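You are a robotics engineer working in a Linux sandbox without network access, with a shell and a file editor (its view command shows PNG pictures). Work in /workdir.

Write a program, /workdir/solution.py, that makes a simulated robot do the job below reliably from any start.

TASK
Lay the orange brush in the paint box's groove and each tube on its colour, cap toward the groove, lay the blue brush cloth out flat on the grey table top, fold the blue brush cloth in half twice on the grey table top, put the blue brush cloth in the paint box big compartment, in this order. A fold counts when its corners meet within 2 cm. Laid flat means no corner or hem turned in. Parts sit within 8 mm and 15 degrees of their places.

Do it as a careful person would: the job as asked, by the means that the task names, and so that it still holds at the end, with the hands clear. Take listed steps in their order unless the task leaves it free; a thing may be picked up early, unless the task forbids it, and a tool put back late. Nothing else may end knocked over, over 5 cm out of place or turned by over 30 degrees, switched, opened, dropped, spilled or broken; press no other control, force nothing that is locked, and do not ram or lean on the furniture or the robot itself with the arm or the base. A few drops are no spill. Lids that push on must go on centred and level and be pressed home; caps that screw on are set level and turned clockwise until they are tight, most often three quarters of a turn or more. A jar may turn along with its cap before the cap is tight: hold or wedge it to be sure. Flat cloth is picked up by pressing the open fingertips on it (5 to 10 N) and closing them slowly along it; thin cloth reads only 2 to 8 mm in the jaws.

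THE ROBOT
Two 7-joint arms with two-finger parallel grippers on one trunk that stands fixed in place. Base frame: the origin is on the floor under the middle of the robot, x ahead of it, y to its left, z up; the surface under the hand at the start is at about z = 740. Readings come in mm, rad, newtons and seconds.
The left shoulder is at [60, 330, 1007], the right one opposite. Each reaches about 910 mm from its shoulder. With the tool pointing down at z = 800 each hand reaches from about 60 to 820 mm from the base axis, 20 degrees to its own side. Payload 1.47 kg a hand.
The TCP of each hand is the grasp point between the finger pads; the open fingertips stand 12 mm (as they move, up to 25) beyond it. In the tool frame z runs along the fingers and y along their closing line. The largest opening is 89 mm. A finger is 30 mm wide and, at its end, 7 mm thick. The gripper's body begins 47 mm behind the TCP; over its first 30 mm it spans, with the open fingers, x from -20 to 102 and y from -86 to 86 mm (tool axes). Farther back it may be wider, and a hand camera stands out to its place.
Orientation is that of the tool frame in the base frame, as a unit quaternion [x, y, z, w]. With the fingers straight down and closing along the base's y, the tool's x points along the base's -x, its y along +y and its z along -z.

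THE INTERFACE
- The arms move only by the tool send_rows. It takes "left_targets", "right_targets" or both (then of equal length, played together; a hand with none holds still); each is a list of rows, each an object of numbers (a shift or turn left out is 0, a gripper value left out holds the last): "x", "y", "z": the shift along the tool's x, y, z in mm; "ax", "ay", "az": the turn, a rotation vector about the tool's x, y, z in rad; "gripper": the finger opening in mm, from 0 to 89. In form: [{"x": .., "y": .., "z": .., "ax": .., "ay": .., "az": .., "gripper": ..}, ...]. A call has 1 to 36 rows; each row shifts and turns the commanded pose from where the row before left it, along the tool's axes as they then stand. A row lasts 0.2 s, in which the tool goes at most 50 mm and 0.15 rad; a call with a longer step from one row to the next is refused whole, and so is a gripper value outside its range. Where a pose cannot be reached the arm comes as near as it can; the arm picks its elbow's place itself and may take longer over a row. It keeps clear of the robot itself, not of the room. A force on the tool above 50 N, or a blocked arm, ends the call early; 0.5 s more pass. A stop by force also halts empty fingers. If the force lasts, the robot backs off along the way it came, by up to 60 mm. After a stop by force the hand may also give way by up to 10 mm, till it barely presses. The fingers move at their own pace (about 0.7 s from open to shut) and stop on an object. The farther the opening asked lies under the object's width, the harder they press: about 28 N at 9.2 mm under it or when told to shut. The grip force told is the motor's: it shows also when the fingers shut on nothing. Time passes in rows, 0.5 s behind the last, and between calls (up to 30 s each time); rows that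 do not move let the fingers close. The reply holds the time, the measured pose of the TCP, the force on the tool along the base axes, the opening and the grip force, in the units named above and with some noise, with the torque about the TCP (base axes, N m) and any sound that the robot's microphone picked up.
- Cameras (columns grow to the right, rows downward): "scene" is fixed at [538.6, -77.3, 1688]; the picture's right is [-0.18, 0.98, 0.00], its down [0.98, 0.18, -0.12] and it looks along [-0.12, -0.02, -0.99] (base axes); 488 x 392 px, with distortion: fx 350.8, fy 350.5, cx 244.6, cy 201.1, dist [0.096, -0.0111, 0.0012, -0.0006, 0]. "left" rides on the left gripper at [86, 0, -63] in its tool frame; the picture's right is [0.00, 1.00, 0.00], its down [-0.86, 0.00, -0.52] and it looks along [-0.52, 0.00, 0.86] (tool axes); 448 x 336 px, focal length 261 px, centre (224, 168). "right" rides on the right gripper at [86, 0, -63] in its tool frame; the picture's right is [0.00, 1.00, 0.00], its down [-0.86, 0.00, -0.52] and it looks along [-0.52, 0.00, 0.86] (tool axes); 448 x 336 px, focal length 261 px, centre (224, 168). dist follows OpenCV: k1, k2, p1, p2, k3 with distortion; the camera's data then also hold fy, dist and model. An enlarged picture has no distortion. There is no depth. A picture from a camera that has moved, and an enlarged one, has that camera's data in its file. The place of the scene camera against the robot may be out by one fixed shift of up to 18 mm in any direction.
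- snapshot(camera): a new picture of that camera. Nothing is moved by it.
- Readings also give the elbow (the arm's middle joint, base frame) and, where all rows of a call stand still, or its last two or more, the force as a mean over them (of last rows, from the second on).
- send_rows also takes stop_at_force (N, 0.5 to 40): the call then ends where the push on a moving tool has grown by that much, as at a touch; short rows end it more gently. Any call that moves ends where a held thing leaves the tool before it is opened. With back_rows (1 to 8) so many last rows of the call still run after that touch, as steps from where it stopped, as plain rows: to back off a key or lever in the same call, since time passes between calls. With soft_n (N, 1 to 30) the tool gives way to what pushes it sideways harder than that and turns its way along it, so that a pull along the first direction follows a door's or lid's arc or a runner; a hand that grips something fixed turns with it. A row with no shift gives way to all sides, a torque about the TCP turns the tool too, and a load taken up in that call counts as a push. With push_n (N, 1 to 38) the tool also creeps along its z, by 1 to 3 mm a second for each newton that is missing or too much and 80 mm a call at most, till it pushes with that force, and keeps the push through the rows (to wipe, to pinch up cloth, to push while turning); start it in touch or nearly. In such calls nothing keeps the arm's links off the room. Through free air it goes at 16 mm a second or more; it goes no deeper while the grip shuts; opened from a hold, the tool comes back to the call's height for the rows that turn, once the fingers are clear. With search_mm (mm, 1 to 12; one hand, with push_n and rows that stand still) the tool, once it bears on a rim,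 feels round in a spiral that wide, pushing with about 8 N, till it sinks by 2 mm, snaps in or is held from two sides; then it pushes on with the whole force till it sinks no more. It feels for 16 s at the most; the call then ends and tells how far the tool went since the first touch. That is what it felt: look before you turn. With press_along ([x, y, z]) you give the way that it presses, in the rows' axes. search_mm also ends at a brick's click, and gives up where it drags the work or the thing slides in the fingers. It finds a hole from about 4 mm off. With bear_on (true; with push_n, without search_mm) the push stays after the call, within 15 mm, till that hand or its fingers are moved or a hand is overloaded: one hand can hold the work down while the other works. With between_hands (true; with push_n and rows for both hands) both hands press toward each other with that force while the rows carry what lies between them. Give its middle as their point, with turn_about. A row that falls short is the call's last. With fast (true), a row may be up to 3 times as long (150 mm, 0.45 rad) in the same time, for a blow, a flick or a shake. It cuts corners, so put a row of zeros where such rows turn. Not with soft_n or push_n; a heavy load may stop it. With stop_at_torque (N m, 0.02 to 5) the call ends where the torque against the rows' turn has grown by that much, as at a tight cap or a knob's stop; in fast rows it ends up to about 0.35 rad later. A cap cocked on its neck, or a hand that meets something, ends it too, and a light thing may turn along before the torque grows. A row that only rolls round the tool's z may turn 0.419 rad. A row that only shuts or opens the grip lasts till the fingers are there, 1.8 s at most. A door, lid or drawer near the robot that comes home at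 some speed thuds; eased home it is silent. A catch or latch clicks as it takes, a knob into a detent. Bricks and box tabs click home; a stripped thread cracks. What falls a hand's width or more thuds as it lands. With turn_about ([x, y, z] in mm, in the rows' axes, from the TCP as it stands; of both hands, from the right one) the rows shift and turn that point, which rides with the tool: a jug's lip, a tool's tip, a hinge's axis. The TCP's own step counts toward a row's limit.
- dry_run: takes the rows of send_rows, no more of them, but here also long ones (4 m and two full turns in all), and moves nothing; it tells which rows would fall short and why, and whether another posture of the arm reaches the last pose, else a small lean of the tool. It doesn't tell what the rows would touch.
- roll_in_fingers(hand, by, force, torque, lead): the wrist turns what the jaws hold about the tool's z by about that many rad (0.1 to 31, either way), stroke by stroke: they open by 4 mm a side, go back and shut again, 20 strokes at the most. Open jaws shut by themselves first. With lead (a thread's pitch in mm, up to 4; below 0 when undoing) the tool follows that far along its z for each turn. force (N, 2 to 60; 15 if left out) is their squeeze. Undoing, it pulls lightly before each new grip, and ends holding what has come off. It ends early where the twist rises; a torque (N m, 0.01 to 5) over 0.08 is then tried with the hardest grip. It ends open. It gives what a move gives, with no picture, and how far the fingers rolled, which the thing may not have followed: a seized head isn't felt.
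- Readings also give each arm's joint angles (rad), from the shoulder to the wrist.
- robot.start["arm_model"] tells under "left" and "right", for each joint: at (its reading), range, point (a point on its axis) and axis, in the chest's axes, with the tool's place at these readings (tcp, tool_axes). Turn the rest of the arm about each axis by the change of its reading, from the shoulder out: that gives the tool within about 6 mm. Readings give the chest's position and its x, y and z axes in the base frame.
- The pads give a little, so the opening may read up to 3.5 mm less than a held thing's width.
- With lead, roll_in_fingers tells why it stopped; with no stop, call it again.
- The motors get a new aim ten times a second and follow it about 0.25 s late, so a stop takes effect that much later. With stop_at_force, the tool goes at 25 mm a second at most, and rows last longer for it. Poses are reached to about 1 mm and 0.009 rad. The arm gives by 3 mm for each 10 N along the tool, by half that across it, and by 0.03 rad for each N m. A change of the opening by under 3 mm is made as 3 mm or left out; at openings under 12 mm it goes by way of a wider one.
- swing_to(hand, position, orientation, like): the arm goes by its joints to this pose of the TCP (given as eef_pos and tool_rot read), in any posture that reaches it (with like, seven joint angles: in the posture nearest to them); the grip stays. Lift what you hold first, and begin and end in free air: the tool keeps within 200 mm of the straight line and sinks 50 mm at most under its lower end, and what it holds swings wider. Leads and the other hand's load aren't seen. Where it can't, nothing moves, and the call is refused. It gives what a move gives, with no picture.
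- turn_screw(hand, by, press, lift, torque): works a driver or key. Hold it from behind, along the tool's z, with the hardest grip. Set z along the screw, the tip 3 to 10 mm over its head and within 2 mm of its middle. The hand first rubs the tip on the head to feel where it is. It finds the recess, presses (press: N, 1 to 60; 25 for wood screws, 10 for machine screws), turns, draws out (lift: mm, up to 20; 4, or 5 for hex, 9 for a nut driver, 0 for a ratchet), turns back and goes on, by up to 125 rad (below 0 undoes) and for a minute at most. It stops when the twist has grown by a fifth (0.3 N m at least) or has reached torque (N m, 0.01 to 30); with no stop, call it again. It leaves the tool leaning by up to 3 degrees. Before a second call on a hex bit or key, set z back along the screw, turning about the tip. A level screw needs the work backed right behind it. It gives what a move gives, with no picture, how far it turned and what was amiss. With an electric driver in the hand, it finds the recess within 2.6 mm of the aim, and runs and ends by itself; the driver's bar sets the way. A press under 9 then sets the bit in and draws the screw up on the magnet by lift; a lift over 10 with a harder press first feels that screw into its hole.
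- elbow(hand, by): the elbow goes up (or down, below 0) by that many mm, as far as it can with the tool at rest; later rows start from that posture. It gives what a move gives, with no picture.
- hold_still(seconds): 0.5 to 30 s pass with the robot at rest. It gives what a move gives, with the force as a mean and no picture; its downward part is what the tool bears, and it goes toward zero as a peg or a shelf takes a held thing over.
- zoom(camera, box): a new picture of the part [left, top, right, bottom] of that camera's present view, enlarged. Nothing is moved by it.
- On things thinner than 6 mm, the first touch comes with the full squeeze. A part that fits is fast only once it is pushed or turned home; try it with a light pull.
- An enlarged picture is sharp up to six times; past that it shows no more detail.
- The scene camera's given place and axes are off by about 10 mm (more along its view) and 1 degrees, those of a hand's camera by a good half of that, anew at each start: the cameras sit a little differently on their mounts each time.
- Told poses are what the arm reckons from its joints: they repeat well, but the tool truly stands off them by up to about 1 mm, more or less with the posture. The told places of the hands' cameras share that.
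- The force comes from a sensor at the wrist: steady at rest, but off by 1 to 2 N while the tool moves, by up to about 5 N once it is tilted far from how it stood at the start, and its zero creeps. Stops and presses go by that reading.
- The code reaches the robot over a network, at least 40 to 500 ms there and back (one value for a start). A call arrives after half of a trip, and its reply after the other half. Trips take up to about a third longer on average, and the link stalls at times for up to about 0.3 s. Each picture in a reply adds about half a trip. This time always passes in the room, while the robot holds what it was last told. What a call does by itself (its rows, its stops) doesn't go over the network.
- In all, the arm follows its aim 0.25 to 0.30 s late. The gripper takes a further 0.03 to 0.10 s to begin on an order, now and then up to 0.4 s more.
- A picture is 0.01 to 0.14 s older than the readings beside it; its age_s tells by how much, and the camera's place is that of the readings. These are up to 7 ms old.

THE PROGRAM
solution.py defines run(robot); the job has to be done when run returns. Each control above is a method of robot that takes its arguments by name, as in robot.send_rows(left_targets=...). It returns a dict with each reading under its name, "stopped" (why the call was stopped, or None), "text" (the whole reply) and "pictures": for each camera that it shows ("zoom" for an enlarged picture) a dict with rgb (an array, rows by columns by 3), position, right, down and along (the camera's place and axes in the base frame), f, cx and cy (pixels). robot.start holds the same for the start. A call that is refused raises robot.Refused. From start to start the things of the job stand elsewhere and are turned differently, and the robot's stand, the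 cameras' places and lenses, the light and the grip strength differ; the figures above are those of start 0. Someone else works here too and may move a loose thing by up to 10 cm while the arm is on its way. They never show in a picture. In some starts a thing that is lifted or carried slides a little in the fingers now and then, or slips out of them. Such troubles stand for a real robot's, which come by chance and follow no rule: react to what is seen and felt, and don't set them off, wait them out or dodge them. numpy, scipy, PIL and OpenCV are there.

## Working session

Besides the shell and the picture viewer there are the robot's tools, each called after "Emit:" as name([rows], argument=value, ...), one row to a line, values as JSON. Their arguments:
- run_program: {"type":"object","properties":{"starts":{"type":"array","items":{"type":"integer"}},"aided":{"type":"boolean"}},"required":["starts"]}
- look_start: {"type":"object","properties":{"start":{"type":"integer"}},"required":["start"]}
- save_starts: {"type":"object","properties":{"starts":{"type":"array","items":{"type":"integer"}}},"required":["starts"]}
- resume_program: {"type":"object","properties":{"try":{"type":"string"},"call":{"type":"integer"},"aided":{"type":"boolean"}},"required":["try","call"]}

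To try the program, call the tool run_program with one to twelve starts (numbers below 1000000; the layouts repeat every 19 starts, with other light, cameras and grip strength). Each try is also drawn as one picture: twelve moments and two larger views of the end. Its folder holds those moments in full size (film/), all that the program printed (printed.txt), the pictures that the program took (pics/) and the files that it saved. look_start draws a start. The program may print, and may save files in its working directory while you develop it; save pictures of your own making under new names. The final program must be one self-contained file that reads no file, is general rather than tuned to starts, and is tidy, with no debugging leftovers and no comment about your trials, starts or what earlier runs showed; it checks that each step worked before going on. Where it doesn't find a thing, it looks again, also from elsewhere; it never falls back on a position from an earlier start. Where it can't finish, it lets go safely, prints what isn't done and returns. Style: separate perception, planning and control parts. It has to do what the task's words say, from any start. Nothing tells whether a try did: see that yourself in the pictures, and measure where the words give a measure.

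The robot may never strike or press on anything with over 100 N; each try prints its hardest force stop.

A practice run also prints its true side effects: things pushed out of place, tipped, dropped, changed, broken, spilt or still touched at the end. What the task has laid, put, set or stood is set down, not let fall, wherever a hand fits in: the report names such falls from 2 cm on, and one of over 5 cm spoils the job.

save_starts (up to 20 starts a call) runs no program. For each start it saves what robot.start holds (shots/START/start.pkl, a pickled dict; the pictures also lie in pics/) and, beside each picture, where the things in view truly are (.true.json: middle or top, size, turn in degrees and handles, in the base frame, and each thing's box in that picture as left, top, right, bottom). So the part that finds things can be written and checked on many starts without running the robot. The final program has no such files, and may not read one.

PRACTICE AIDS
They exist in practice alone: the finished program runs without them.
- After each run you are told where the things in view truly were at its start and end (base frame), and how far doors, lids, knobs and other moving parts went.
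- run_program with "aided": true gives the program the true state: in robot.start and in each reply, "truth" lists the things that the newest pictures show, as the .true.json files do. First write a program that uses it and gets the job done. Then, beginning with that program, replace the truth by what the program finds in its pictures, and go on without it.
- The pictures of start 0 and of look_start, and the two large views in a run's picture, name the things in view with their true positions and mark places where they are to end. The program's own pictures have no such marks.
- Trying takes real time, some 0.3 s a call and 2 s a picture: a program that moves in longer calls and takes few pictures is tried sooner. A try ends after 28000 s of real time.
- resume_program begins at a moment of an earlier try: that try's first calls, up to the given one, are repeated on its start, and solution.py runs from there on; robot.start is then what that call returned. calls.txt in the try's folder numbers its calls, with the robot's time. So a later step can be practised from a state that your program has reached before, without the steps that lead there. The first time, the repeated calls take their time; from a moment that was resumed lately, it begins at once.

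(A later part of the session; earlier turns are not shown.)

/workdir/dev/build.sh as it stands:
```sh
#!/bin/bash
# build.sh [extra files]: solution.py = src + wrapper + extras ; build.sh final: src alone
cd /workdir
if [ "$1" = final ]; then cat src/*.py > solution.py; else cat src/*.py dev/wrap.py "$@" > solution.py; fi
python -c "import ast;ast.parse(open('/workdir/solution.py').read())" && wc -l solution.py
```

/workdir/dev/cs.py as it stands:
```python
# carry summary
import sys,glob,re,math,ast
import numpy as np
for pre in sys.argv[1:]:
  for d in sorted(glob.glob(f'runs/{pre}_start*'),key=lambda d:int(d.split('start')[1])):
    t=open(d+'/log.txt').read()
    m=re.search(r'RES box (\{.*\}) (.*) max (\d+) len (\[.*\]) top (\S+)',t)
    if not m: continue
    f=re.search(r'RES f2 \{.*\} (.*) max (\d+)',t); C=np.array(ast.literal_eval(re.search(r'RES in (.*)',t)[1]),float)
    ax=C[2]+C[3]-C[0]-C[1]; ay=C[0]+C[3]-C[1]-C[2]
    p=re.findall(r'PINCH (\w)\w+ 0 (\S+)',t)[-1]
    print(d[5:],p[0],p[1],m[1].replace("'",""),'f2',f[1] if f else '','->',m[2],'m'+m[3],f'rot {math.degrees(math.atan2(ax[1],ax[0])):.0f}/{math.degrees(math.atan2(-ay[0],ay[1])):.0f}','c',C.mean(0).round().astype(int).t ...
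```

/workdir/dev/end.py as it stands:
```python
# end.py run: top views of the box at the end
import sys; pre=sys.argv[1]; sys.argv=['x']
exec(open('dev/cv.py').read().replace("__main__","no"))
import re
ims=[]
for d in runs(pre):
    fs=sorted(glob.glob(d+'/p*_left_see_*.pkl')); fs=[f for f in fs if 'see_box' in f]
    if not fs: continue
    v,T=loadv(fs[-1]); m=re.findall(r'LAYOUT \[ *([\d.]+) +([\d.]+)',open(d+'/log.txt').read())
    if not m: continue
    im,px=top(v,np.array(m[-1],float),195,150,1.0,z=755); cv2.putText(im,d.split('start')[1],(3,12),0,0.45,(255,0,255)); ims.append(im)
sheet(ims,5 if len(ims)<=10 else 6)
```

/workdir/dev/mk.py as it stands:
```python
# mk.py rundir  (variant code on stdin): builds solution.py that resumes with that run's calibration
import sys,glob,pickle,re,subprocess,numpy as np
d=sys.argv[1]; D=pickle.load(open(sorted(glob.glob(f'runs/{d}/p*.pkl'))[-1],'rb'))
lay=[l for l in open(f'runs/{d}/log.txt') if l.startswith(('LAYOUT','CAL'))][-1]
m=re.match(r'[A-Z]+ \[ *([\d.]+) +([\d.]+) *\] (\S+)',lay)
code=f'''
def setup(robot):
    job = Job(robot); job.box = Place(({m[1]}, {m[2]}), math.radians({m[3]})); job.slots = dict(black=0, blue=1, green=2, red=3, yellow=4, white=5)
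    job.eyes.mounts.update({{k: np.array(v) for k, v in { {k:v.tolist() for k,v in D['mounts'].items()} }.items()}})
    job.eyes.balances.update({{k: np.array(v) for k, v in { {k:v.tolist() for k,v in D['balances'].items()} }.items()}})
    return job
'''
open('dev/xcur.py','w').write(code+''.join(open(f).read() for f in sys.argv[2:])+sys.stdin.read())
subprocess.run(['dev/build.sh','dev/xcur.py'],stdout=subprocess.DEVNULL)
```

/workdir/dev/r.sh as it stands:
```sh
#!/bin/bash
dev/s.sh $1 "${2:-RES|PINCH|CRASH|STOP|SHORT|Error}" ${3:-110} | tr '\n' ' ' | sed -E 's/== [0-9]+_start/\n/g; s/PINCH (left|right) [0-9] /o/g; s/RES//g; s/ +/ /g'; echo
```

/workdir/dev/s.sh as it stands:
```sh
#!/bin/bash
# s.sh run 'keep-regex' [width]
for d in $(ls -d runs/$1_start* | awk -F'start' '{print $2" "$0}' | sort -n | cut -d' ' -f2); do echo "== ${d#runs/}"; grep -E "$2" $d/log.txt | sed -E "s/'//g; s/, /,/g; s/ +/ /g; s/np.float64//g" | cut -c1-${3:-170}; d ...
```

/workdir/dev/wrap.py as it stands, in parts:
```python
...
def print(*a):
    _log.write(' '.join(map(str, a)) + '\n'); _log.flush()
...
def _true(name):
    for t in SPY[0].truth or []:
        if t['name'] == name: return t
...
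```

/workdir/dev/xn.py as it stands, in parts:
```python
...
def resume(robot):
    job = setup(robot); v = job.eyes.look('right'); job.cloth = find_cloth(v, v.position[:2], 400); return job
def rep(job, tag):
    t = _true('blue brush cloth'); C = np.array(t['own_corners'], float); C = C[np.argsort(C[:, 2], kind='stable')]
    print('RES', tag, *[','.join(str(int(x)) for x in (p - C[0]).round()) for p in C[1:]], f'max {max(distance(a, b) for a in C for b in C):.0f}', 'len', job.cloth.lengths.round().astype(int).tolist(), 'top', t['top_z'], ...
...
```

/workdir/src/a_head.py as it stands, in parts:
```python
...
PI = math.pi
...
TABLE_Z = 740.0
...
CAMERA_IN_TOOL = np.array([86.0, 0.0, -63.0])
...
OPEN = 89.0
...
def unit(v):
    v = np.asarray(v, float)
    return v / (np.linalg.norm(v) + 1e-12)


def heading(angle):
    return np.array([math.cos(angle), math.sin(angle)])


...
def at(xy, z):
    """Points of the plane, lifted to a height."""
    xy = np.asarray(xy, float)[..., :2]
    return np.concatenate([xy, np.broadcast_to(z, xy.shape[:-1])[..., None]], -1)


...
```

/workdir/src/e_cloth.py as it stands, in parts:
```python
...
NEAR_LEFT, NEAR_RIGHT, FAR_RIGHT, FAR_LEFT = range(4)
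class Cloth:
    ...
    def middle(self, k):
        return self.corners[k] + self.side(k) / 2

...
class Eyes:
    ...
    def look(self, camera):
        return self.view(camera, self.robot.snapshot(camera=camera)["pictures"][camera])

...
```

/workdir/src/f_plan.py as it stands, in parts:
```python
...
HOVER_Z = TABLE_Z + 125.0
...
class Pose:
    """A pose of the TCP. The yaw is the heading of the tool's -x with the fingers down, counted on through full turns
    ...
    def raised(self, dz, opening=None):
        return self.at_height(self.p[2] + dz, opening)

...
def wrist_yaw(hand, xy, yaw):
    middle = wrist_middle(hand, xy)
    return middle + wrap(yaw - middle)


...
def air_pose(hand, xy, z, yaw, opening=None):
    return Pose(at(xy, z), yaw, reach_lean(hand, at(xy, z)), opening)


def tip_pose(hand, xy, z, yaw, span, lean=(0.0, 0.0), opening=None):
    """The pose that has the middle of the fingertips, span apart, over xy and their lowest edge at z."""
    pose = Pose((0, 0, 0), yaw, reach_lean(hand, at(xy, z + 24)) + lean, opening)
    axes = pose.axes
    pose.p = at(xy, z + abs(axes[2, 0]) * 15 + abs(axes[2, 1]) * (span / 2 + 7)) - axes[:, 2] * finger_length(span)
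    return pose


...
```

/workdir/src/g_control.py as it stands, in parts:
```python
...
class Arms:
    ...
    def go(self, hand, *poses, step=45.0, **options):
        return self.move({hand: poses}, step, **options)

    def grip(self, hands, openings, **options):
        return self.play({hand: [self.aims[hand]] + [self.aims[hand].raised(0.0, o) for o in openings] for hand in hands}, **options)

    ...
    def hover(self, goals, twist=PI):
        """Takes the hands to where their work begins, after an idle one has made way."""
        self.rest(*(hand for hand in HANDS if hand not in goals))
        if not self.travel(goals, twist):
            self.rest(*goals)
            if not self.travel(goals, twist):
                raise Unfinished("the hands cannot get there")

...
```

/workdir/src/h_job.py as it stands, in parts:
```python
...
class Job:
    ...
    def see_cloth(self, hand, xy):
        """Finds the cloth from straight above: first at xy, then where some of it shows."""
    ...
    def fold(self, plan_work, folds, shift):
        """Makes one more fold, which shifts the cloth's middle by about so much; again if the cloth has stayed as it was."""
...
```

Emit:
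run_program(starts=[314,315,316,317,318,319,320,321,322,323], aided=true)

```text
start 314: the program ran to its end; ended at 472 s after 185 calls; force stops 0; side effects: none; picture: runs/044_start314/film.png
truly, at the start (base frame, mm): white small tube middle [548.0, 246.0, 754.0], turned -90.0 degrees; yellow small tube middle [444.0, 114.0, 754.0], turned 90.0 degrees; red small tube middle [548.0, 114.0, 754.0], turned 90.0 degrees; green small tube middle [444.0, 246.0, 754.0], turned -90.0 degrees; blue small tube middle [496.0, 114.0, 754.0], turned 90.0 degrees; black small tube middle [496.0, 246.0, 754.0], turned -90.0 degrees; orange brush middle [589.0, 180.0, 752.0], turned -90.0 degrees; blue brush cloth middle [764.0, 137.0, 744.0], its own corners [[617.0, 311.0, 760.0], [573.0, 24.0, 748.0], [930.0, -21.0, 741.0], [923.0, 273.0, 741.0]], 94% lying open; grey table top top [573.0, -270.0, 740.0], turned 90.0 degrees; paint box big compartment top [512.0, 180.0, 746.0], turned -90.0 degrees; canvas key middle [493.0, 419.0, 759.0], turned -180.0 degrees; canvas key middle [441.0, 419.0, 759.0], turned -180.0 degrees; canvas key middle [493.0, 499.0, 759.0], turned 180.0 degrees; canvas key middle [389.0, 419.0, 759.0], turned -180.0 degrees; canvas key middle [441.0, 499.0, 759.0], turned 180.0 degrees; key rest middle [415.0, 455.0, 748.0], turned -90.0 degrees
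truly, at the end (base frame, mm): white small tube middle [326.0, 285.0, 754.0], turned -3.0 degrees; yellow small tube middle [324.0, 245.0, 754.0], turned 0.0 degrees; red small tube middle [323.0, 203.0, 754.0], turned 0.0 degrees; green small tube middle [325.0, 159.0, 754.0], turned 0.0 degrees; blue small tube middle [324.0, 116.0, 754.0], turned 0.0 degrees; black small tube middle [325.0, 75.0, 754.0], turned 4.0 degrees; orange brush middle [397.0, 178.0, 752.0], turned -90.0 degrees; blue brush cloth middle [518.0, 172.0, 752.0], its own corners [[583.0, 91.0, 752.0], [591.0, 86.0, 747.0], [590.0, 86.0, 748.0], [590.0, 86.0, 750.0]], 27% lying open; grey table top top [573.0, -270.0, 740.0], turned 90.0 degrees; paint box big compartment top [512.0, 180.0, 746.0], turned -90.0 degrees; canvas key middle [337.0, 499.0, 759.0], turned 180.0 degrees; canvas key middle [389.0, 499.0, 759.0], turned 180.0 degrees; folded t-shirt middle [385.0, -693.0, 771.0], turned -89.0 degrees; canvas key middle [441.0, 499.0, 759.0], turned 180.0 degrees; canvas key middle [337.0, 419.0, 759.0], turned -180.0 degrees; canvas key middle [389.0, 419.0, 759.0], turned -180.0 degrees

start 315: the program ran to its end; ended at 470 s after 189 calls; force stops 0; side effects: none; picture: runs/044_start315/film.png
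truly, at the start (base frame, mm): white small tube middle [548.0, 246.0, 754.0], turned -90.0 degrees; yellow small tube middle [444.0, 114.0, 754.0], turned 90.0 degrees; red small tube middle [548.0, 114.0, 754.0], turned 90.0 degrees; green small tube middle [444.0, 246.0, 754.0], turned -90.0 degrees; blue small tube middle [496.0, 114.0, 754.0], turned 90.0 degrees; black small tube middle [496.0, 246.0, 754.0], turned -90.0 degrees; orange brush middle [589.0, 180.0, 752.0], turned -90.0 degrees; blue brush cloth middle [758.0, 188.0, 745.0], its own corners [[555.0, 304.0, 762.0], [613.0, 12.0, 763.0], [921.0, 68.0, 741.0], [907.0, 365.0, 741.0]], 96% lying open; grey table top top [573.0, -270.0, 740.0], turned 90.0 degrees; paint box big compartment top [512.0, 180.0, 746.0], turned -90.0 degrees; paint box middle [438.0, 180.0, 753.0], turned -90.0 degrees; canvas key middle [389.0, 419.0, 759.0], turned -180.0 degrees; canvas key middle [441.0, 419.0, 759.0], turned -180.0 degrees; canvas key middle [337.0, 419.0, 759.0], turned -180.0 degrees; canvas key middle [493.0, 419.0, 759.0], turned -180.0 degrees; key rest middle [415.0, 455.0, 748.0], turned -90.0 degrees
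truly, at the end (base frame, mm): white small tube middle [323.0, 286.0, 754.0], turned -3.0 degrees; yellow small tube middle [325.0, 244.0, 754.0], turned -1.0 degrees; red small tube middle [324.0, 202.0, 754.0], turned 0.0 degrees; green small tube middle [324.0, 161.0, 754.0], turned 1.0 degrees; blue small tube middle [324.0, 119.0, 754.0], turned 3.0 degrees; black small tube middle [324.0, 78.0, 754.0], turned 6.0 degrees; orange brush middle [395.0, 178.0, 752.0], turned -90.0 degrees; blue brush cloth middle [513.0, 182.0, 752.0], its own corners [[586.0, 104.0, 752.0], [593.0, 104.0, 747.0], [591.0, 107.0, 749.0], [587.0, 100.0, 750.0]], 27% lying open; grey table top top [573.0, -270.0, 740.0], turned 90.0 degrees; paint box big compartment top [512.0, 180.0, 746.0], turned -90.0 degrees; canvas key middle [337.0, 499.0, 759.0], turned 180.0 degrees; canvas key middle [389.0, 499.0, 759.0], turned 180.0 degrees; folded t-shirt middle [385.0, -693.0, 771.0], turned -89.0 degrees; canvas key middle [441.0, 499.0, 759.0], turned 180.0 degrees; canvas key middle [337.0, 419.0, 759.0], turned -180.0 degrees; canvas key middle [389.0, 419.0, 759.0], turned -180.0 degrees

start 316: the program ran to its end; ended at 502 s after 186 calls; force stops 0; side effects: none; picture: runs/044_start316/film.png
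truly, at the start (base frame, mm): white small tube middle [548.0, 246.0, 754.0], turned -90.0 degrees; yellow small tube middle [444.0, 114.0, 754.0], turned 90.0 degrees; red small tube middle [548.0, 115.0, 754.0], turned 90.0 degrees; green small tube middle [444.0, 246.0, 754.0], turned -90.0 degrees; blue small tube middle [496.0, 114.0, 754.0], turned 90.0 degrees; black small tube middle [496.0, 246.0, 754.0], turned -90.0 degrees; blue brush cloth middle [730.0, 127.0, 746.0], its own corners [[560.0, 292.0, 754.0], [538.0, 4.0, 741.0], [897.0, -32.0, 741.0], [912.0, 270.0, 741.0]], 100% lying open; grey table top top [573.0, -270.0, 740.0], turned 90.0 degrees; paint box big compartment top [512.0, 180.0, 746.0], turned -90.0 degrees; canvas key middle [441.0, 419.0, 759.0], turned -180.0 degrees; canvas key middle [389.0, 419.0, 759.0], turned -180.0 degrees; canvas key middle [493.0, 419.0, 759.0], turned -180.0 degrees; canvas key middle [337.0, 419.0, 759.0], turned -180.0 degrees; key rest middle [415.0, 455.0, 748.0], turned -90.0 degrees; canvas key middle [441.0, 499.0, 759.0], turned -180.0 degrees; canvas key middle [389.0, 499.0, 759.0], turned -180.0 degrees
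truly, at the end (base frame, mm): white small tube middle [324.0, 286.0, 754.0], turned -3.0 degrees; yellow small tube middle [326.0, 246.0, 754.0], turned 0.0 degrees; red small tube middle [324.0, 202.0, 754.0], turned 0.0 degrees; green small tube middle [323.0, 159.0, 754.0], turned 0.0 degrees; blue small tube middle [324.0, 114.0, 754.0], turned 0.0 degrees; black small tube middle [322.0, 75.0, 754.0], turned 4.0 degrees; orange brush middle [398.0, 176.0, 752.0], turned -90.0 degrees; blue brush cloth middle [512.0, 178.0, 752.0], its own corners [[592.0, 106.0, 752.0], [592.0, 99.0, 747.0], [589.0, 103.0, 749.0], [587.0, 92.0, 750.0]], 27% lying open; grey table top top [573.0, -270.0, 740.0], turned 90.0 degrees; paint box big compartment top [512.0, 180.0, 746.0], turned -90.0 degrees; canvas key middle [337.0, 499.0, 759.0], turned -180.0 degrees; canvas key middle [389.0, 499.0, 759.0], turned -180.0 degrees; folded t-shirt middle [385.0, -693.0, 771.0], turned -89.0 degrees; canvas key middle [441.0, 499.0, 759.0], turned -180.0 degrees; canvas key middle [337.0, 419.0, 759.0], turned -180.0 degrees; canvas key middle [389.0, 419.0, 759.0], turned -180.0 degrees

start 317: the program ran to its end; ended at 501 s after 186 calls; force stops 0; side effects: none; picture: runs/044_start317/film.png
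truly, at the start (base frame, mm): white small tube middle [548.0, 246.0, 754.0], turned -90.0 degrees; yellow small tube middle [444.0, 114.0, 754.0], turned 90.0 degrees; red small tube middle [548.0, 115.0, 754.0], turned 90.0 degrees; green small tube middle [444.0, 246.0, 754.0], turned -90.0 degrees; blue small tube middle [496.0, 114.0, 754.0], turned 90.0 degrees; black small tube middle [496.0, 246.0, 754.0], turned -90.0 degrees; blue brush cloth middle [715.0, 199.0, 747.0], its own corners [[534.0, 343.0, 739.0], [535.0, 58.0, 749.0], [889.0, 47.0, 741.0], [891.0, 349.0, 741.0]], 100% lying open; grey table top top [573.0, -270.0, 740.0], turned 90.0 degrees; paint box big compartment top [512.0, 180.0, 746.0], turned -90.0 degrees; canvas key middle [493.0, 419.0, 759.0], turned -180.0 degrees; canvas key middle [441.0, 419.0, 759.0], turned -180.0 degrees; canvas key middle [493.0, 499.0, 759.0], turned -180.0 degrees; canvas key middle [389.0, 419.0, 759.0], turned -180.0 degrees; canvas key middle [441.0, 499.0, 759.0], turned -180.0 degrees; key rest middle [415.0, 455.0, 748.0], turned -90.0 degrees; canvas key middle [337.0, 419.0, 759.0], turned -180.0 degrees
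truly, at the end (base frame, mm): white small tube middle [325.0, 287.0, 754.0], turned -3.0 degrees; yellow small tube middle [325.0, 248.0, 754.0], turned 0.0 degrees; red small tube middle [323.0, 203.0, 754.0], turned -1.0 degrees; green small tube middle [324.0, 161.0, 754.0], turned 0.0 degrees; blue small tube middle [324.0, 120.0, 754.0], turned 4.0 degrees; black small tube middle [324.0, 78.0, 754.0], turned 6.0 degrees; orange brush middle [398.0, 178.0, 752.0], turned -90.0 degrees; blue brush cloth middle [514.0, 173.0, 751.0], its own corners [[592.0, 94.0, 753.0], [592.0, 93.0, 747.0], [591.0, 92.0, 748.0], [586.0, 88.0, 750.0]], 26% lying open; grey table top top [573.0, -270.0, 740.0], turned 90.0 degrees; paint box big compartment top [512.0, 181.0, 746.0], turned -90.0 degrees; canvas key middle [337.0, 499.0, 759.0], turned -180.0 degrees; canvas key middle [389.0, 499.0, 759.0], turned -180.0 degrees; canvas key middle [441.0, 499.0, 759.0], turned -180.0 degrees; folded t-shirt middle [385.0, -693.0, 771.0], turned -89.0 degrees; canvas key middle [337.0, 419.0, 759.0], turned -180.0 degrees; canvas key middle [389.0, 419.0, 759.0], turned -180.0 degrees

start 318: the program ran to its end; ended at 485 s after 198 calls; force stops 0; side effects: none; picture: runs/044_start318/film.png
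truly, at the start (base frame, mm): white small tube middle [548.0, 246.0, 754.0], turned -90.0 degrees; yellow small tube middle [444.0, 114.0, 754.0], turned 90.0 degrees; red small tube middle [548.0, 115.0, 754.0], turned 90.0 degrees; green small tube middle [444.0, 246.0, 754.0], turned -90.0 degrees; blue small tube middle [496.0, 114.0, 754.0], turned 90.0 degrees; black small tube middle [496.0, 246.0, 754.0], turned -90.0 degrees; blue brush cloth middle [734.0, 163.0, 746.0], its own corners [[571.0, 338.0, 769.0], [539.0, 44.0, 770.0], [892.0, -7.0, 741.0], [924.0, 294.0, 741.0]], 100% lying open; grey table top top [573.0, -270.0, 740.0], turned 90.0 degrees; paint box big compartment top [512.0, 180.0, 746.0], turned -90.0 degrees; paint box middle [438.0, 180.0, 753.0], turned -90.0 degrees; canvas key middle [389.0, 419.0, 759.0], turned -180.0 degrees; canvas key middle [337.0, 419.0, 759.0], turned -180.0 degrees; canvas key middle [441.0, 419.0, 759.0], turned -180.0 degrees; canvas key middle [493.0, 419.0, 759.0], turned -180.0 degrees; key rest middle [415.0, 455.0, 748.0], turned -90.0 degrees; canvas key middle [389.0, 499.0, 759.0], turned -180.0 degrees
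truly, at the end (base frame, mm): white small tube middle [327.0, 287.0, 754.0], turned -3.0 degrees; yellow small tube middle [325.0, 246.0, 754.0], turned 0.0 degrees; red small tube middle [325.0, 202.0, 754.0], turned 1.0 degrees; green small tube middle [324.0, 161.0, 754.0], turned 2.0 degrees; blue small tube middle [324.0, 120.0, 754.0], turned 4.0 degrees; black small tube middle [326.0, 76.0, 754.0], turned 4.0 degrees; orange brush middle [399.0, 179.0, 752.0], turned -90.0 degrees; blue brush cloth middle [505.0, 174.0, 753.0], its own corners [[577.0, 91.0, 752.0], [571.0, 86.0, 747.0], [572.0, 88.0, 748.0], [571.0, 86.0, 750.0]], 26% lying open; grey table top top [573.0, -270.0, 740.0], turned 90.0 degrees; paint box big compartment top [512.0, 180.0, 746.0], turned -90.0 degrees; canvas key middle [337.0, 499.0, 759.0], turned -180.0 degrees; canvas key middle [389.0, 499.0, 759.0], turned -180.0 degrees; folded t-shirt middle [385.0, -693.0, 771.0], turned -89.0 degrees; canvas key middle [441.0, 499.0, 759.0], turned -180.0 degrees; canvas key middle [337.0, 419.0, 759.0], turned -180.0 degrees; canvas key middle [389.0, 419.0, 759.0], turned -180.0 degrees

start 319: the program ran to its end; ended at 501 s after 184 calls; force stops 0; side effects: none; picture: runs/044_start319/film.png
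truly, at the start (base frame, mm): white small tube middle [548.0, 246.0, 754.0], turned -90.0 degrees; yellow small tube middle [444.0, 114.0, 754.0], turned 90.0 degrees; red small tube middle [548.0, 115.0, 754.0], turned 90.0 degrees; green small tube middle [444.0, 246.0, 754.0], turned -90.0 degrees; blue small tube middle [496.0, 114.0, 754.0], turned 90.0 degrees; black small tube middle [496.0, 246.0, 754.0], turned -90.0 degrees; orange brush middle [589.0, 181.0, 752.0], turned -90.0 degrees; blue brush cloth middle [751.0, 108.0, 744.0], its own corners [[571.0, 260.0, 750.0], [567.0, -32.0, 741.0], [931.0, -39.0, 741.0], [923.0, 264.0, 741.0]], 100% lying open; grey table top top [573.0, -270.0, 740.0], turned 90.0 degrees; paint box big compartment top [512.0, 180.0, 746.0], turned -90.0 degrees; paint box middle [438.0, 180.0, 753.0], turned -90.0 degrees; canvas key middle [389.0, 419.0, 759.0], turned -180.0 degrees; canvas key middle [441.0, 419.0, 759.0], turned -180.0 degrees; canvas key middle [337.0, 419.0, 759.0], turned -180.0 degrees; canvas key middle [493.0, 419.0, 759.0], turned -180.0 degrees; key rest middle [415.0, 455.0, 748.0], turned -90.0 degrees
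truly, at the end (base frame, mm): white small tube middle [326.0, 286.0, 754.0], turned -4.0 degrees; yellow small tube middle [324.0, 246.0, 754.0], turned 0.0 degrees; red small tube middle [324.0, 202.0, 754.0], turned 1.0 degrees; green small tube middle [325.0, 161.0, 754.0], turned 1.0 degrees; blue small tube middle [324.0, 120.0, 754.0], turned 4.0 degrees; black small tube middle [324.0, 75.0, 754.0], turned 6.0 degrees; orange brush middle [397.0, 180.0, 752.0], turned -90.0 degrees; blue brush cloth middle [519.0, 178.0, 751.0], its own corners [[608.0, 110.0, 752.0], [602.0, 107.0, 747.0], [602.0, 104.0, 749.0], [600.0, 103.0, 750.0]], 26% lying open; grey table top top [573.0, -270.0, 740.0], turned 90.0 degrees; paint box big compartment top [512.0, 181.0, 746.0], turned -90.0 degrees; canvas key middle [337.0, 499.0, 759.0], turned -180.0 degrees; canvas key middle [389.0, 499.0, 759.0], turned -180.0 degrees; folded t-shirt middle [385.0, -693.0, 771.0], turned -89.0 degrees; canvas key middle [441.0, 499.0, 759.0], turned -180.0 degrees; canvas key middle [337.0, 419.0, 759.0], turned -180.0 degrees; canvas key middle [389.0, 419.0, 759.0], turned -180.0 degrees

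start 320: the program ran to its end; ended at 525 s after 188 calls; force stops 0; side effects: none; picture: runs/044_start320/film.png
truly, at the start (base frame, mm): white small tube middle [548.0, 296.0, 754.0], turned -90.0 degrees; yellow small tube middle [444.0, 164.0, 754.0], turned 90.0 degrees; red small tube middle [548.0, 165.0, 754.0], turned 90.0 degrees; green small tube middle [444.0, 296.0, 754.0], turned -90.0 degrees; blue small tube middle [496.0, 164.0, 754.0], turned 90.0 degrees; black small tube middle [496.0, 296.0, 754.0], turned -90.0 degrees; orange brush middle [589.0, 231.0, 752.0], turned -90.0 degrees; blue brush cloth middle [749.0, 227.0, 745.0], its own corners [[552.0, 357.0, 766.0], [586.0, 65.0, 754.0], [941.0, 98.0, 741.0], [904.0, 398.0, 741.0]], 100% lying open; grey table top top [573.0, -220.0, 740.0], turned 90.0 degrees; paint box big compartment top [512.0, 230.0, 746.0], turned -90.0 degrees; canvas key middle [493.0, 469.0, 759.0], turned -180.0 degrees; canvas key middle [441.0, 469.0, 759.0], turned -180.0 degrees; canvas key middle [389.0, 469.0, 759.0], turned -180.0 degrees; paint box middle [438.0, 230.0, 753.0], turned -90.0 degrees; canvas key middle [337.0, 469.0, 759.0], turned -180.0 degrees; key rest middle [415.0, 505.0, 748.0], turned -90.0 degrees
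truly, at the end (base frame, mm): white small tube middle [324.0, 335.0, 754.0], turned -4.0 degrees; yellow small tube middle [326.0, 296.0, 754.0], turned 0.0 degrees; red small tube middle [325.0, 253.0, 754.0], turned 1.0 degrees; green small tube middle [322.0, 209.0, 754.0], turned 2.0 degrees; blue small tube middle [325.0, 165.0, 754.0], turned -1.0 degrees; black small tube middle [325.0, 127.0, 754.0], turned 6.0 degrees; orange brush middle [398.0, 229.0, 752.0], turned -90.0 degrees; blue brush cloth middle [526.0, 231.0, 751.0], its own corners [[608.0, 167.0, 770.0], [609.0, 166.0, 764.0], [607.0, 164.0, 764.0], [605.0, 159.0, 763.0]], 26% lying open; grey table top top [573.0, -220.0, 740.0], turned 90.0 degrees; paint box big compartment top [512.0, 230.0, 746.0], turned -90.0 degrees; canvas key middle [337.0, 549.0, 759.0], turned -180.0 degrees; canvas key middle [389.0, 549.0, 759.0], turned -180.0 degrees; folded t-shirt middle [385.0, -643.0, 771.0], turned -89.0 degrees; canvas key middle [337.0, 469.0, 759.0], turned -180.0 degrees; canvas key middle [389.0, 469.0, 759.0], turned -180.0 degrees; canvas key middle [441.0, 549.0, 759.0], turned -180.0 degrees

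start 321: the program ran to its end; ended at 453 s after 182 calls; force stops 0; side effects: none; picture: runs/044_start321/film.png
truly, at the start (base frame, mm): white small tube middle [548.0, 246.0, 754.0], turned -90.0 degrees; yellow small tube middle [444.0, 114.0, 754.0], turned 90.0 degrees; red small tube middle [548.0, 114.0, 754.0], turned 90.0 degrees; green small tube middle [444.0, 246.0, 754.0], turned -90.0 degrees; blue small tube middle [496.0, 114.0, 754.0], turned 90.0 degrees; black small tube middle [496.0, 246.0, 754.0], turned -90.0 degrees; blue brush cloth middle [733.0, 133.0, 746.0], its own corners [[574.0, 307.0, 747.0], [538.0, 23.0, 742.0], [893.0, -35.0, 741.0], [923.0, 266.0, 741.0]], 100% lying open; grey table top top [572.0, -270.0, 740.0], turned 90.0 degrees; paint box big compartment top [512.0, 180.0, 746.0], turned -90.0 degrees; paint box middle [438.0, 180.0, 753.0], turned -90.0 degrees; canvas key middle [389.0, 419.0, 759.0], turned -180.0 degrees; canvas key middle [441.0, 419.0, 759.0], turned -180.0 degrees; canvas key middle [337.0, 419.0, 759.0], turned -180.0 degrees; canvas key middle [493.0, 419.0, 759.0], turned -180.0 degrees; key rest middle [415.0, 455.0, 748.0], turned -90.0 degrees; canvas key middle [389.0, 499.0, 759.0], turned 180.0 degrees
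truly, at the end (base frame, mm): white small tube middle [325.0, 286.0, 754.0], turned -3.0 degrees; yellow small tube middle [325.0, 245.0, 754.0], turned -1.0 degrees; red small tube middle [322.0, 201.0, 754.0], turned 1.0 degrees; green small tube middle [325.0, 158.0, 754.0], turned 0.0 degrees; blue small tube middle [323.0, 112.0, 754.0], turned 0.0 degrees; black small tube middle [326.0, 74.0, 754.0], turned 5.0 degrees; orange brush middle [397.0, 177.0, 752.0], turned -90.0 degrees; blue brush cloth middle [516.0, 179.0, 752.0], its own corners [[589.0, 104.0, 752.0], [596.0, 98.0, 747.0], [593.0, 99.0, 749.0], [591.0, 100.0, 750.0]], 26% lying open; grey table top top [572.0, -270.0, 740.0], turned 90.0 degrees; paint box big compartment top [512.0, 180.0, 746.0], turned -90.0 degrees; canvas key middle [337.0, 499.0, 759.0], turned 180.0 degrees; canvas key middle [389.0, 499.0, 759.0], turned 180.0 degrees; folded t-shirt middle [385.0, -693.0, 771.0], turned -89.0 degrees; canvas key middle [441.0, 499.0, 759.0], turned 180.0 degrees; canvas key middle [337.0, 419.0, 759.0], turned -180.0 degrees; canvas key middle [389.0, 419.0, 759.0], turned -180.0 degrees

start 322: the program ran to its end; ended at 466 s after 184 calls; force stops 0; side effects: none; picture: runs/044_start322/film.png
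truly, at the start (base frame, mm): white small tube middle [548.0, 196.0, 754.0], turned -90.0 degrees; yellow small tube middle [444.0, 64.0, 754.0], turned 90.0 degrees; red small tube middle [548.0, 65.0, 754.0], turned 90.0 degrees; green small tube middle [444.0, 196.0, 754.0], turned -90.0 degrees; blue small tube middle [496.0, 64.0, 754.0], turned 90.0 degrees; black small tube middle [496.0, 196.0, 754.0], turned -90.0 degrees; blue brush cloth middle [724.0, 151.0, 747.0], its own corners [[533.0, 292.0, 759.0], [552.0, 1.0, 768.0], [908.0, 12.0, 741.0], [888.0, 314.0, 741.0]], 100% lying open; grey table top top [573.0, -320.0, 740.0], turned 90.0 degrees; paint box big compartment top [512.0, 130.0, 746.0], turned -90.0 degrees; paint box middle [438.0, 130.0, 753.0], turned -90.0 degrees; canvas key middle [441.0, 369.0, 759.0], turned -180.0 degrees; canvas key middle [389.0, 369.0, 759.0], turned -180.0 degrees; canvas key middle [493.0, 369.0, 759.0], turned -180.0 degrees; canvas key middle [337.0, 369.0, 759.0], turned -180.0 degrees; key rest middle [415.0, 405.0, 748.0], turned -90.0 degrees; canvas key middle [441.0, 449.0, 759.0], turned -180.0 degrees
truly, at the end (base frame, mm): white small tube middle [325.0, 237.0, 754.0], turned -3.0 degrees; yellow small tube middle [324.0, 195.0, 754.0], turned 2.0 degrees; red small tube middle [325.0, 151.0, 754.0], turned -1.0 degrees; green small tube middle [325.0, 110.0, 754.0], turned 1.0 degrees; blue small tube middle [326.0, 68.0, 754.0], turned 3.0 degrees; black small tube middle [325.0, 28.0, 754.0], turned 5.0 degrees; orange brush middle [397.0, 129.0, 752.0], turned -90.0 degrees; blue brush cloth middle [501.0, 119.0, 752.0], its own corners [[561.0, 26.0, 752.0], [562.0, 23.0, 747.0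], [559.0, 25.0, 749.0], [557.0, 23.0, 750.0]], 27% lying open; grey table top top [573.0, -320.0, 740.0], turned 90.0 degrees; paint box big compartment top [512.0, 130.0, 746.0], turned -90.0 degrees; canvas key middle [337.0, 449.0, 759.0], turned -180.0 degrees; canvas key middle [389.0, 449.0, 759.0], turned -180.0 degrees; canvas key middle [441.0, 449.0, 759.0], turned -180.0 degrees; long stretcher bar middle [275.0, 710.0, 757.0], turned 90.0 degrees; folded t-shirt middle [385.0, -743.0, 771.0], turned -89.0 degrees; canvas key middle [337.0, 369.0, 759.0], turned -180.0 degrees

start 323: the program ran to its end; ended at 520 s after 182 calls; force stops 0; side effects: none; picture: runs/044_start323/film.png
truly, at the start (base frame, mm): white small tube middle [548.0, 146.0, 754.0], turned -90.0 degrees; yellow small tube middle [444.0, 14.0, 754.0], turned 90.0 degrees; red small tube middle [548.0, 14.0, 754.0], turned 90.0 degrees; green small tube middle [444.0, 146.0, 754.0], turned -90.0 degrees; blue small tube middle [496.0, 14.0, 754.0], turned 90.0 degrees; black small tube middle [496.0, 146.0, 754.0], turned -90.0 degrees; blue brush cloth middle [714.0, 22.0, 747.0], its own corners [[559.0, 201.0, 751.0], [513.0, -79.0, 741.0], [867.0, -152.0, 741.0], [907.0, 149.0, 741.0]], 100% lying open; grey table top top [572.0, -370.0, 740.0], turned 90.0 degrees; paint box big compartment top [512.0, 80.0, 746.0], turned -90.0 degrees; paint box middle [438.0, 80.0, 753.0], turned -90.0 degrees; canvas key middle [441.0, 319.0, 759.0], turned -180.0 degrees; canvas key middle [389.0, 319.0, 759.0], turned -180.0 degrees; canvas key middle [493.0, 319.0, 759.0], turned -180.0 degrees; canvas key middle [337.0, 319.0, 759.0], turned -180.0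 degrees; key rest middle [415.0, 355.0, 748.0], turned -90.0 degrees; canvas key middle [441.0, 399.0, 759.0], turned 180.0 degrees
truly, at the end (base frame, mm): white small tube middle [325.0, 185.0, 754.0], turned -6.0 degrees; yellow small tube middle [325.0, 142.0, 754.0], turned -4.0 degrees; red small tube middle [325.0, 102.0, 754.0], turned 0.0 degrees; green small tube middle [324.0, 61.0, 754.0], turned 1.0 degrees; blue small tube middle [324.0, 15.0, 754.0], turned 0.0 degrees; black small tube middle [323.0, -24.0, 754.0], turned 4.0 degrees; orange brush middle [397.0, 80.0, 752.0], turned -90.0 degrees; blue brush cloth middle [510.0, 72.0, 752.0], its own corners [[580.0, -10.0, 753.0], [581.0, -16.0, 747.0], [578.0, -15.0, 749.0], [576.0, -20.0, 750.0]], 26% lying open; grey table top top [572.0, -370.0, 740.0], turned 90.0 degrees; paint box big compartment top [512.0, 80.0, 746.0], turned -90.0 degrees; long stretcher bar middle [275.0, 660.0, 757.0], turned 90.0 degrees; canvas key middle [337.0, 399.0, 759.0], turned 180.0 degrees; canvas key middle [389.0, 399.0, 759.0], turned 180.0 degrees; canvas key middle [441.0, 399.0, 759.0], turned 180.0 degrees; canvas key middle [493.0, 399.0, 759.0], turned 180.0 degrees; folded t-shirt middle [385.0, -793.0, 771.0], turned -89.0 degrees
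```

```bash
cd /workdir && python dev/cs.py 044; dev/r.sh 044 'NOTE|CRASH|Error|SHORT' 60; python dev/end.py 044; cp v/a.png v/b.png;  python dev/cv.py 044 'right_see_cloth-fold-exp*' 1 5 110 100 0.9; python -c "
import cv2,numpy as np
a,b=cv2.imread('v/b.png'),cv2.imread('v/a.png'); a=np.vstack([a[:250],a[390:640]]); cv2.imwrite('v/a.png',np.vstack([cv2.resize(a,(b.shape[1],int(a.shape[0]*b.shape[1]/a.shape[1]))),b]))"
```

```text
044_start314 l 4.8 {swing: (62, -65)} f2 3,-2,2 5,-4,3 10,1,6 -> -1,0,1 -1,0,3 -8,5,5 m11 rot -9/-13 c [8, -8] top 781.0
044_start315 l 4.1 {swing: (45, -45)} f2 1,-1,2 -3,-11,3 0,-2,4 -> -2,3,2 -6,-4,3 -7,0,5 m9 rot -4/-9 c [3, 1] top 779.0
044_start316 l 3.9 {swing: (45, -45)} f2 1,-1,2 -1,-13,3 3,-3,5 -> -3,4,2 -5,-7,3 0,7,5 m15 rot -6/-9 c [5, -2] top 780.0
044_start317 l 8.8 {swing: (62, -65)} f2 2,-2,2 0,-9,3 3,-4,8 -> -1,-1,1 -6,-5,3 0,1,6 m9 rot -6/-10 c [3, -6] top 780.0
044_start318 l 4.1 {swing: (62, -65)} f2 1,0,2 -3,-7,3 2,-1,7 -> 1,2,1 0,0,3 6,5,5 m9 rot -10/-15 c [-6, -6] top 784.0
044_start319 l 8.7 {swing: (62, -65)} f2 2,-2,2 -1,-5,3 6,1,7 -> 0,-3,2 -2,-4,3 6,3,5 m11 rot 0/-5 c [10, -2] top 788.0
044_start320 l 12.7 {swing: (62, -65)} f2 1,-1,2 -5,-7,3 -2,-2,7 -> 4,7,1 2,5,1 3,8,7 m11 rot 5/-1 c [14, 2] top 776.0
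044_start321 l 4.0 {swing: (62, -65)} f2 2,-1,2 0,-6,3 6,1,6 -> -3,1,2 -5,2,3 -7,6,5 m10 rot -3/-9 c [4, -3] top 777.0
044_start322 r 3.9 {swing: (62, -65)} f2 2,-1,2 3,-6,3 9,-1,4 -> -3,2,2 -5,0,3 -1,3,5 m6 rot -16/-19 c [-10, -12] top 788.0
044_start323 r 3.5 {swing: (45, -45)} f2 3,0,2 6,-5,3 10,0,7 -> -3,1,2 -5,-4,3 -1,6,6 m11 rot -11/-15 c [1, -9] top 781.0

314 NOTE not still there right 
315 
316 
317 
318 NOTE not still there left 
319 
320 
321 
322 
323 
```

View /workdir/v/a.png

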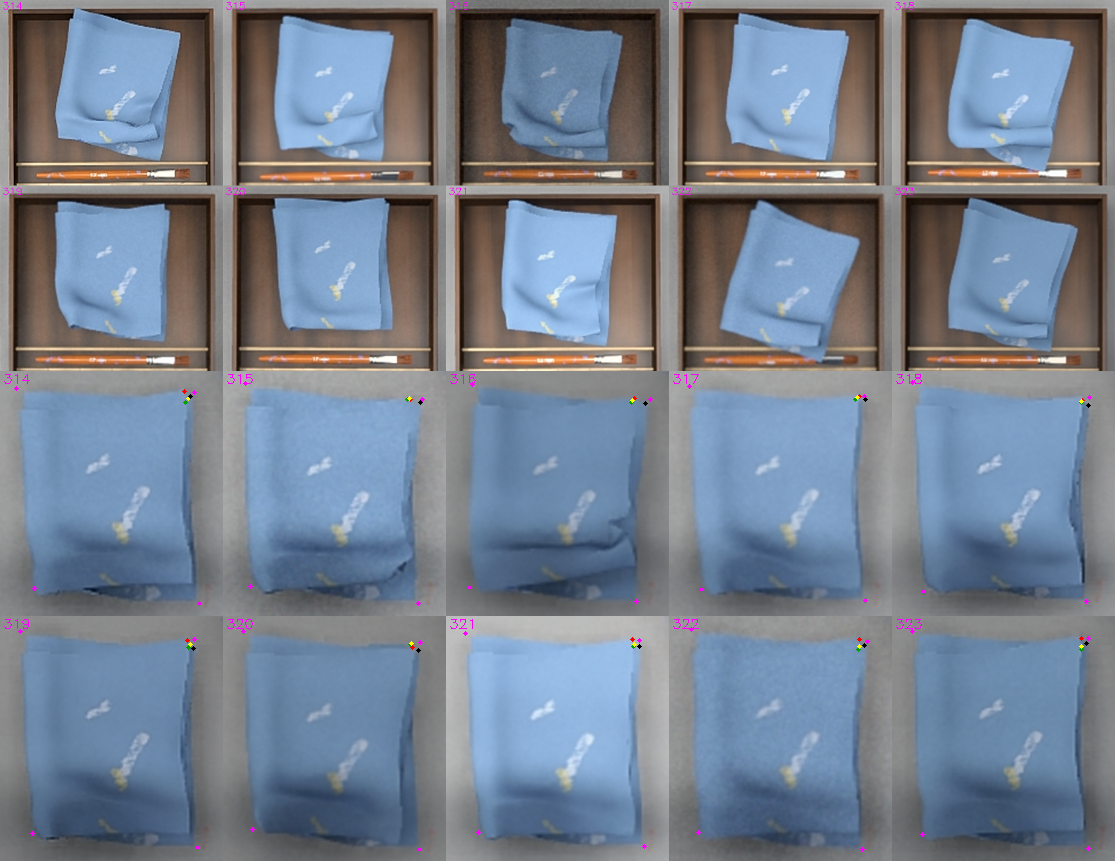

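```bash
cd /workdir && grep -E 'PIC right see_cloth-(fold|lay)' runs/044_start316/log.txt; cat >> dev/xn.py <<'EOF'

def peek(job, xy, tag, hand='right', yaw=0.0, lean=0.45, dist=150):
    """oblique close picture of a table point; camera comes from the side opposite to heading(yaw)"""
    pose = Pose((0, 0, 0), wrist_yaw(hand, xy, yaw), heading(yaw) * lean, OPEN)
    along = pose.axes @ np.array([-0.52, 0, 0.86]); up = pose.axes @ np.array([0.86, 0, 0.52])
    pose.p = at(xy, TABLE_Z + 5) - dist * unit(along + 0.25 * up) - pose.axes @ CAMERA_IN_TOOL
    if pose.p[2] < TABLE_Z + 60: print('RES low', pose.p); pose.p[2] = TABLE_Z + 60
    job.arms.hover({hand: pose}); v = job.eyes.look(hand); cv2.imwrite(f'peek_{tag}.png', v.pic['rgb'][..., ::-1])
    t = _true('blue brush cloth'); print('RES peek', tag, t and t['top_z'])
def pat(job, xy, force=8, hand='right', yaw=-PI):
    A = job.arms; A.hover({hand: air_pose(hand, xy, HOVER_Z, yaw, 0)})
    A.go(hand, tip_pose(hand, xy, TABLE_Z + 35, yaw, 0, opening=0), step=25); A.go(hand, tip_pose(hand, xy, TABLE_Z + 6, yaw, 0, opening=0), step=8)
    A.grip([hand], [0] * 8, push_n=force); A.go(hand, A.aims[hand].raised(30), A.aims[hand].raised(90), step=12)
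EOF
python dev/mk.py 044_start316 dev/xn.py <<'EOF'
def experiment(robot):
    job = resume(robot); c = job.cloth
    L, R = c.corners[NEAR_LEFT], c.corners[NEAR_RIGHT]
    peek(job, L + (15, 0), 'a', yaw=-PI / 2, dist=210); peek(job, R + (15, 0), 'b', yaw=PI / 2, dist=210); peek(job, (L + R) / 2, 'c', yaw=0, dist=260, lean=0.3)
    pat(job, L + (14, -16)); peek(job, L + (15, 0), 'd', yaw=-PI / 2, dist=210)
    job.see_cloth('right', c.centre)
    job.fold(second_fold, 2, (0, -70)); rep(job, 'f2 {}'); c = job.cloth
    peek(job, c.corners[NEAR_RIGHT] + (30, 0), 'e', yaw=PI / 2, dist=230); peek(job, c.middle(NEAR_LEFT), 'f', yaw=0, dist=230, lean=0.3)
EOF
```

```text
[134] PIC right see_cloth-lay_flat-experiment
[156] PIC right see_cloth-fold-experiment
[167] PIC right see_cloth-fold-experiment
```

Emit:
resume_program(try="044_start316", call=156, aided=true)

```text
start 316: the program ran to its end; ended at 513 s after 34 calls; force stops 0; side effects: none; picture: runs/045_start316/film.png
truly, at the start (base frame, mm): white small tube middle [548.0, 246.0, 754.0], turned -90.0 degrees; yellow small tube middle [444.0, 114.0, 754.0], turned 90.0 degrees; red small tube middle [548.0, 115.0, 754.0], turned 90.0 degrees; green small tube middle [444.0, 246.0, 754.0], turned -90.0 degrees; blue small tube middle [496.0, 114.0, 754.0], turned 90.0 degrees; black small tube middle [496.0, 246.0, 754.0], turned -90.0 degrees; blue brush cloth middle [730.0, 127.0, 746.0], its own corners [[560.0, 292.0, 754.0], [538.0, 4.0, 741.0], [897.0, -32.0, 741.0], [912.0, 270.0, 741.0]], 100% lying open; grey table top top [573.0, -270.0, 740.0], turned 90.0 degrees; paint box big compartment top [512.0, 180.0, 746.0], turned -90.0 degrees; canvas key middle [441.0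, 419.0, 759.0], turned -180.0 degrees; canvas key middle [389.0, 419.0, 759.0], turned -180.0 degrees; canvas key middle [493.0, 419.0, 759.0], turned -180.0 degrees; canvas key middle [337.0, 419.0, 759.0], turned -180.0 degrees; key rest middle [415.0, 455.0, 748.0], turned -90.0 degrees; canvas key middle [441.0, 499.0, 759.0], turned -180.0 degrees; canvas key middle [389.0, 499.0, 759.0], turned -180.0 degrees
truly, at the end (base frame, mm): white small tube middle [324.0, 286.0, 754.0], turned -3.0 degrees; yellow small tube middle [326.0, 246.0, 754.0], turned 0.0 degrees; red small tube middle [324.0, 202.0, 754.0], turned 0.0 degrees; green small tube middle [323.0, 159.0, 754.0], turned 0.0 degrees; blue small tube middle [324.0, 114.0, 754.0], turned 0.0 degrees; black small tube middle [322.0, 75.0, 754.0], turned 4.0 degrees; orange brush middle [398.0, 176.0, 752.0], turned -90.0 degrees; blue brush cloth middle [487.0, -232.0, 746.0], its own corners [[573.0, -302.0, 746.0], [570.0, -298.0, 741.0], [571.0, -298.0, 743.0], [568.0, -311.0, 744.0]], 27% lying open; grey table top top [573.0, -270.0, 740.0], turned 90.0 degrees; paint box big compartment top [512.0, 180.0, 746.0], turned -90.0 degrees; canvas key middle [337.0, 499.0, 759.0], turned -180.0 degrees; canvas key middle [389.0, 499.0, 759.0], turned -180.0 degrees; canvas key middle [441.0, 499.0, 759.0], turned -180.0 degrees; canvas key middle [337.0, 419.0, 759.0], turned -180.0 degrees; canvas key middle [389.0, 419.0, 759.0], turned -180.0 degrees; key rest middle [415.0, 455.0, 748.0], turned -90.0 degrees
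```

```bash
cd /workdir && cat > dev/pe.py <<'EOF'
import sys,glob,cv2,numpy as np
ims=[]
for r in sys.argv[2:]:
  for f in sorted(glob.glob(f'runs/{r}_*/peek_*.png')):
    im=cv2.imread(f); cv2.putText(im,f.split('peek_')[1][:-4],(5,18),0,0.6,(255,0,255),2); ims.append(im[:270])
c=int(sys.argv[1])
while len(ims)%c: ims.append(ims[0]*0)
cv2.imwrite('v/a.png',np.vstack([np.hstack(ims[i:i+c]) for i in range(0,len(ims),c)]))
EOF
dev/r.sh 045 'RES|CRASH|Error|PINCH'; python dev/pe.py 3 045
```

```text
316 peek a 763.0 peek b 763.0 peek c 763.0 peek d 759.0 o12.1 f2 {} 1,0,2 -2,-13,3 3,-4,5 max 13 len [148,184,161,182] top 769.0 0.27 peek e 769.0 peek f 769.0 
```

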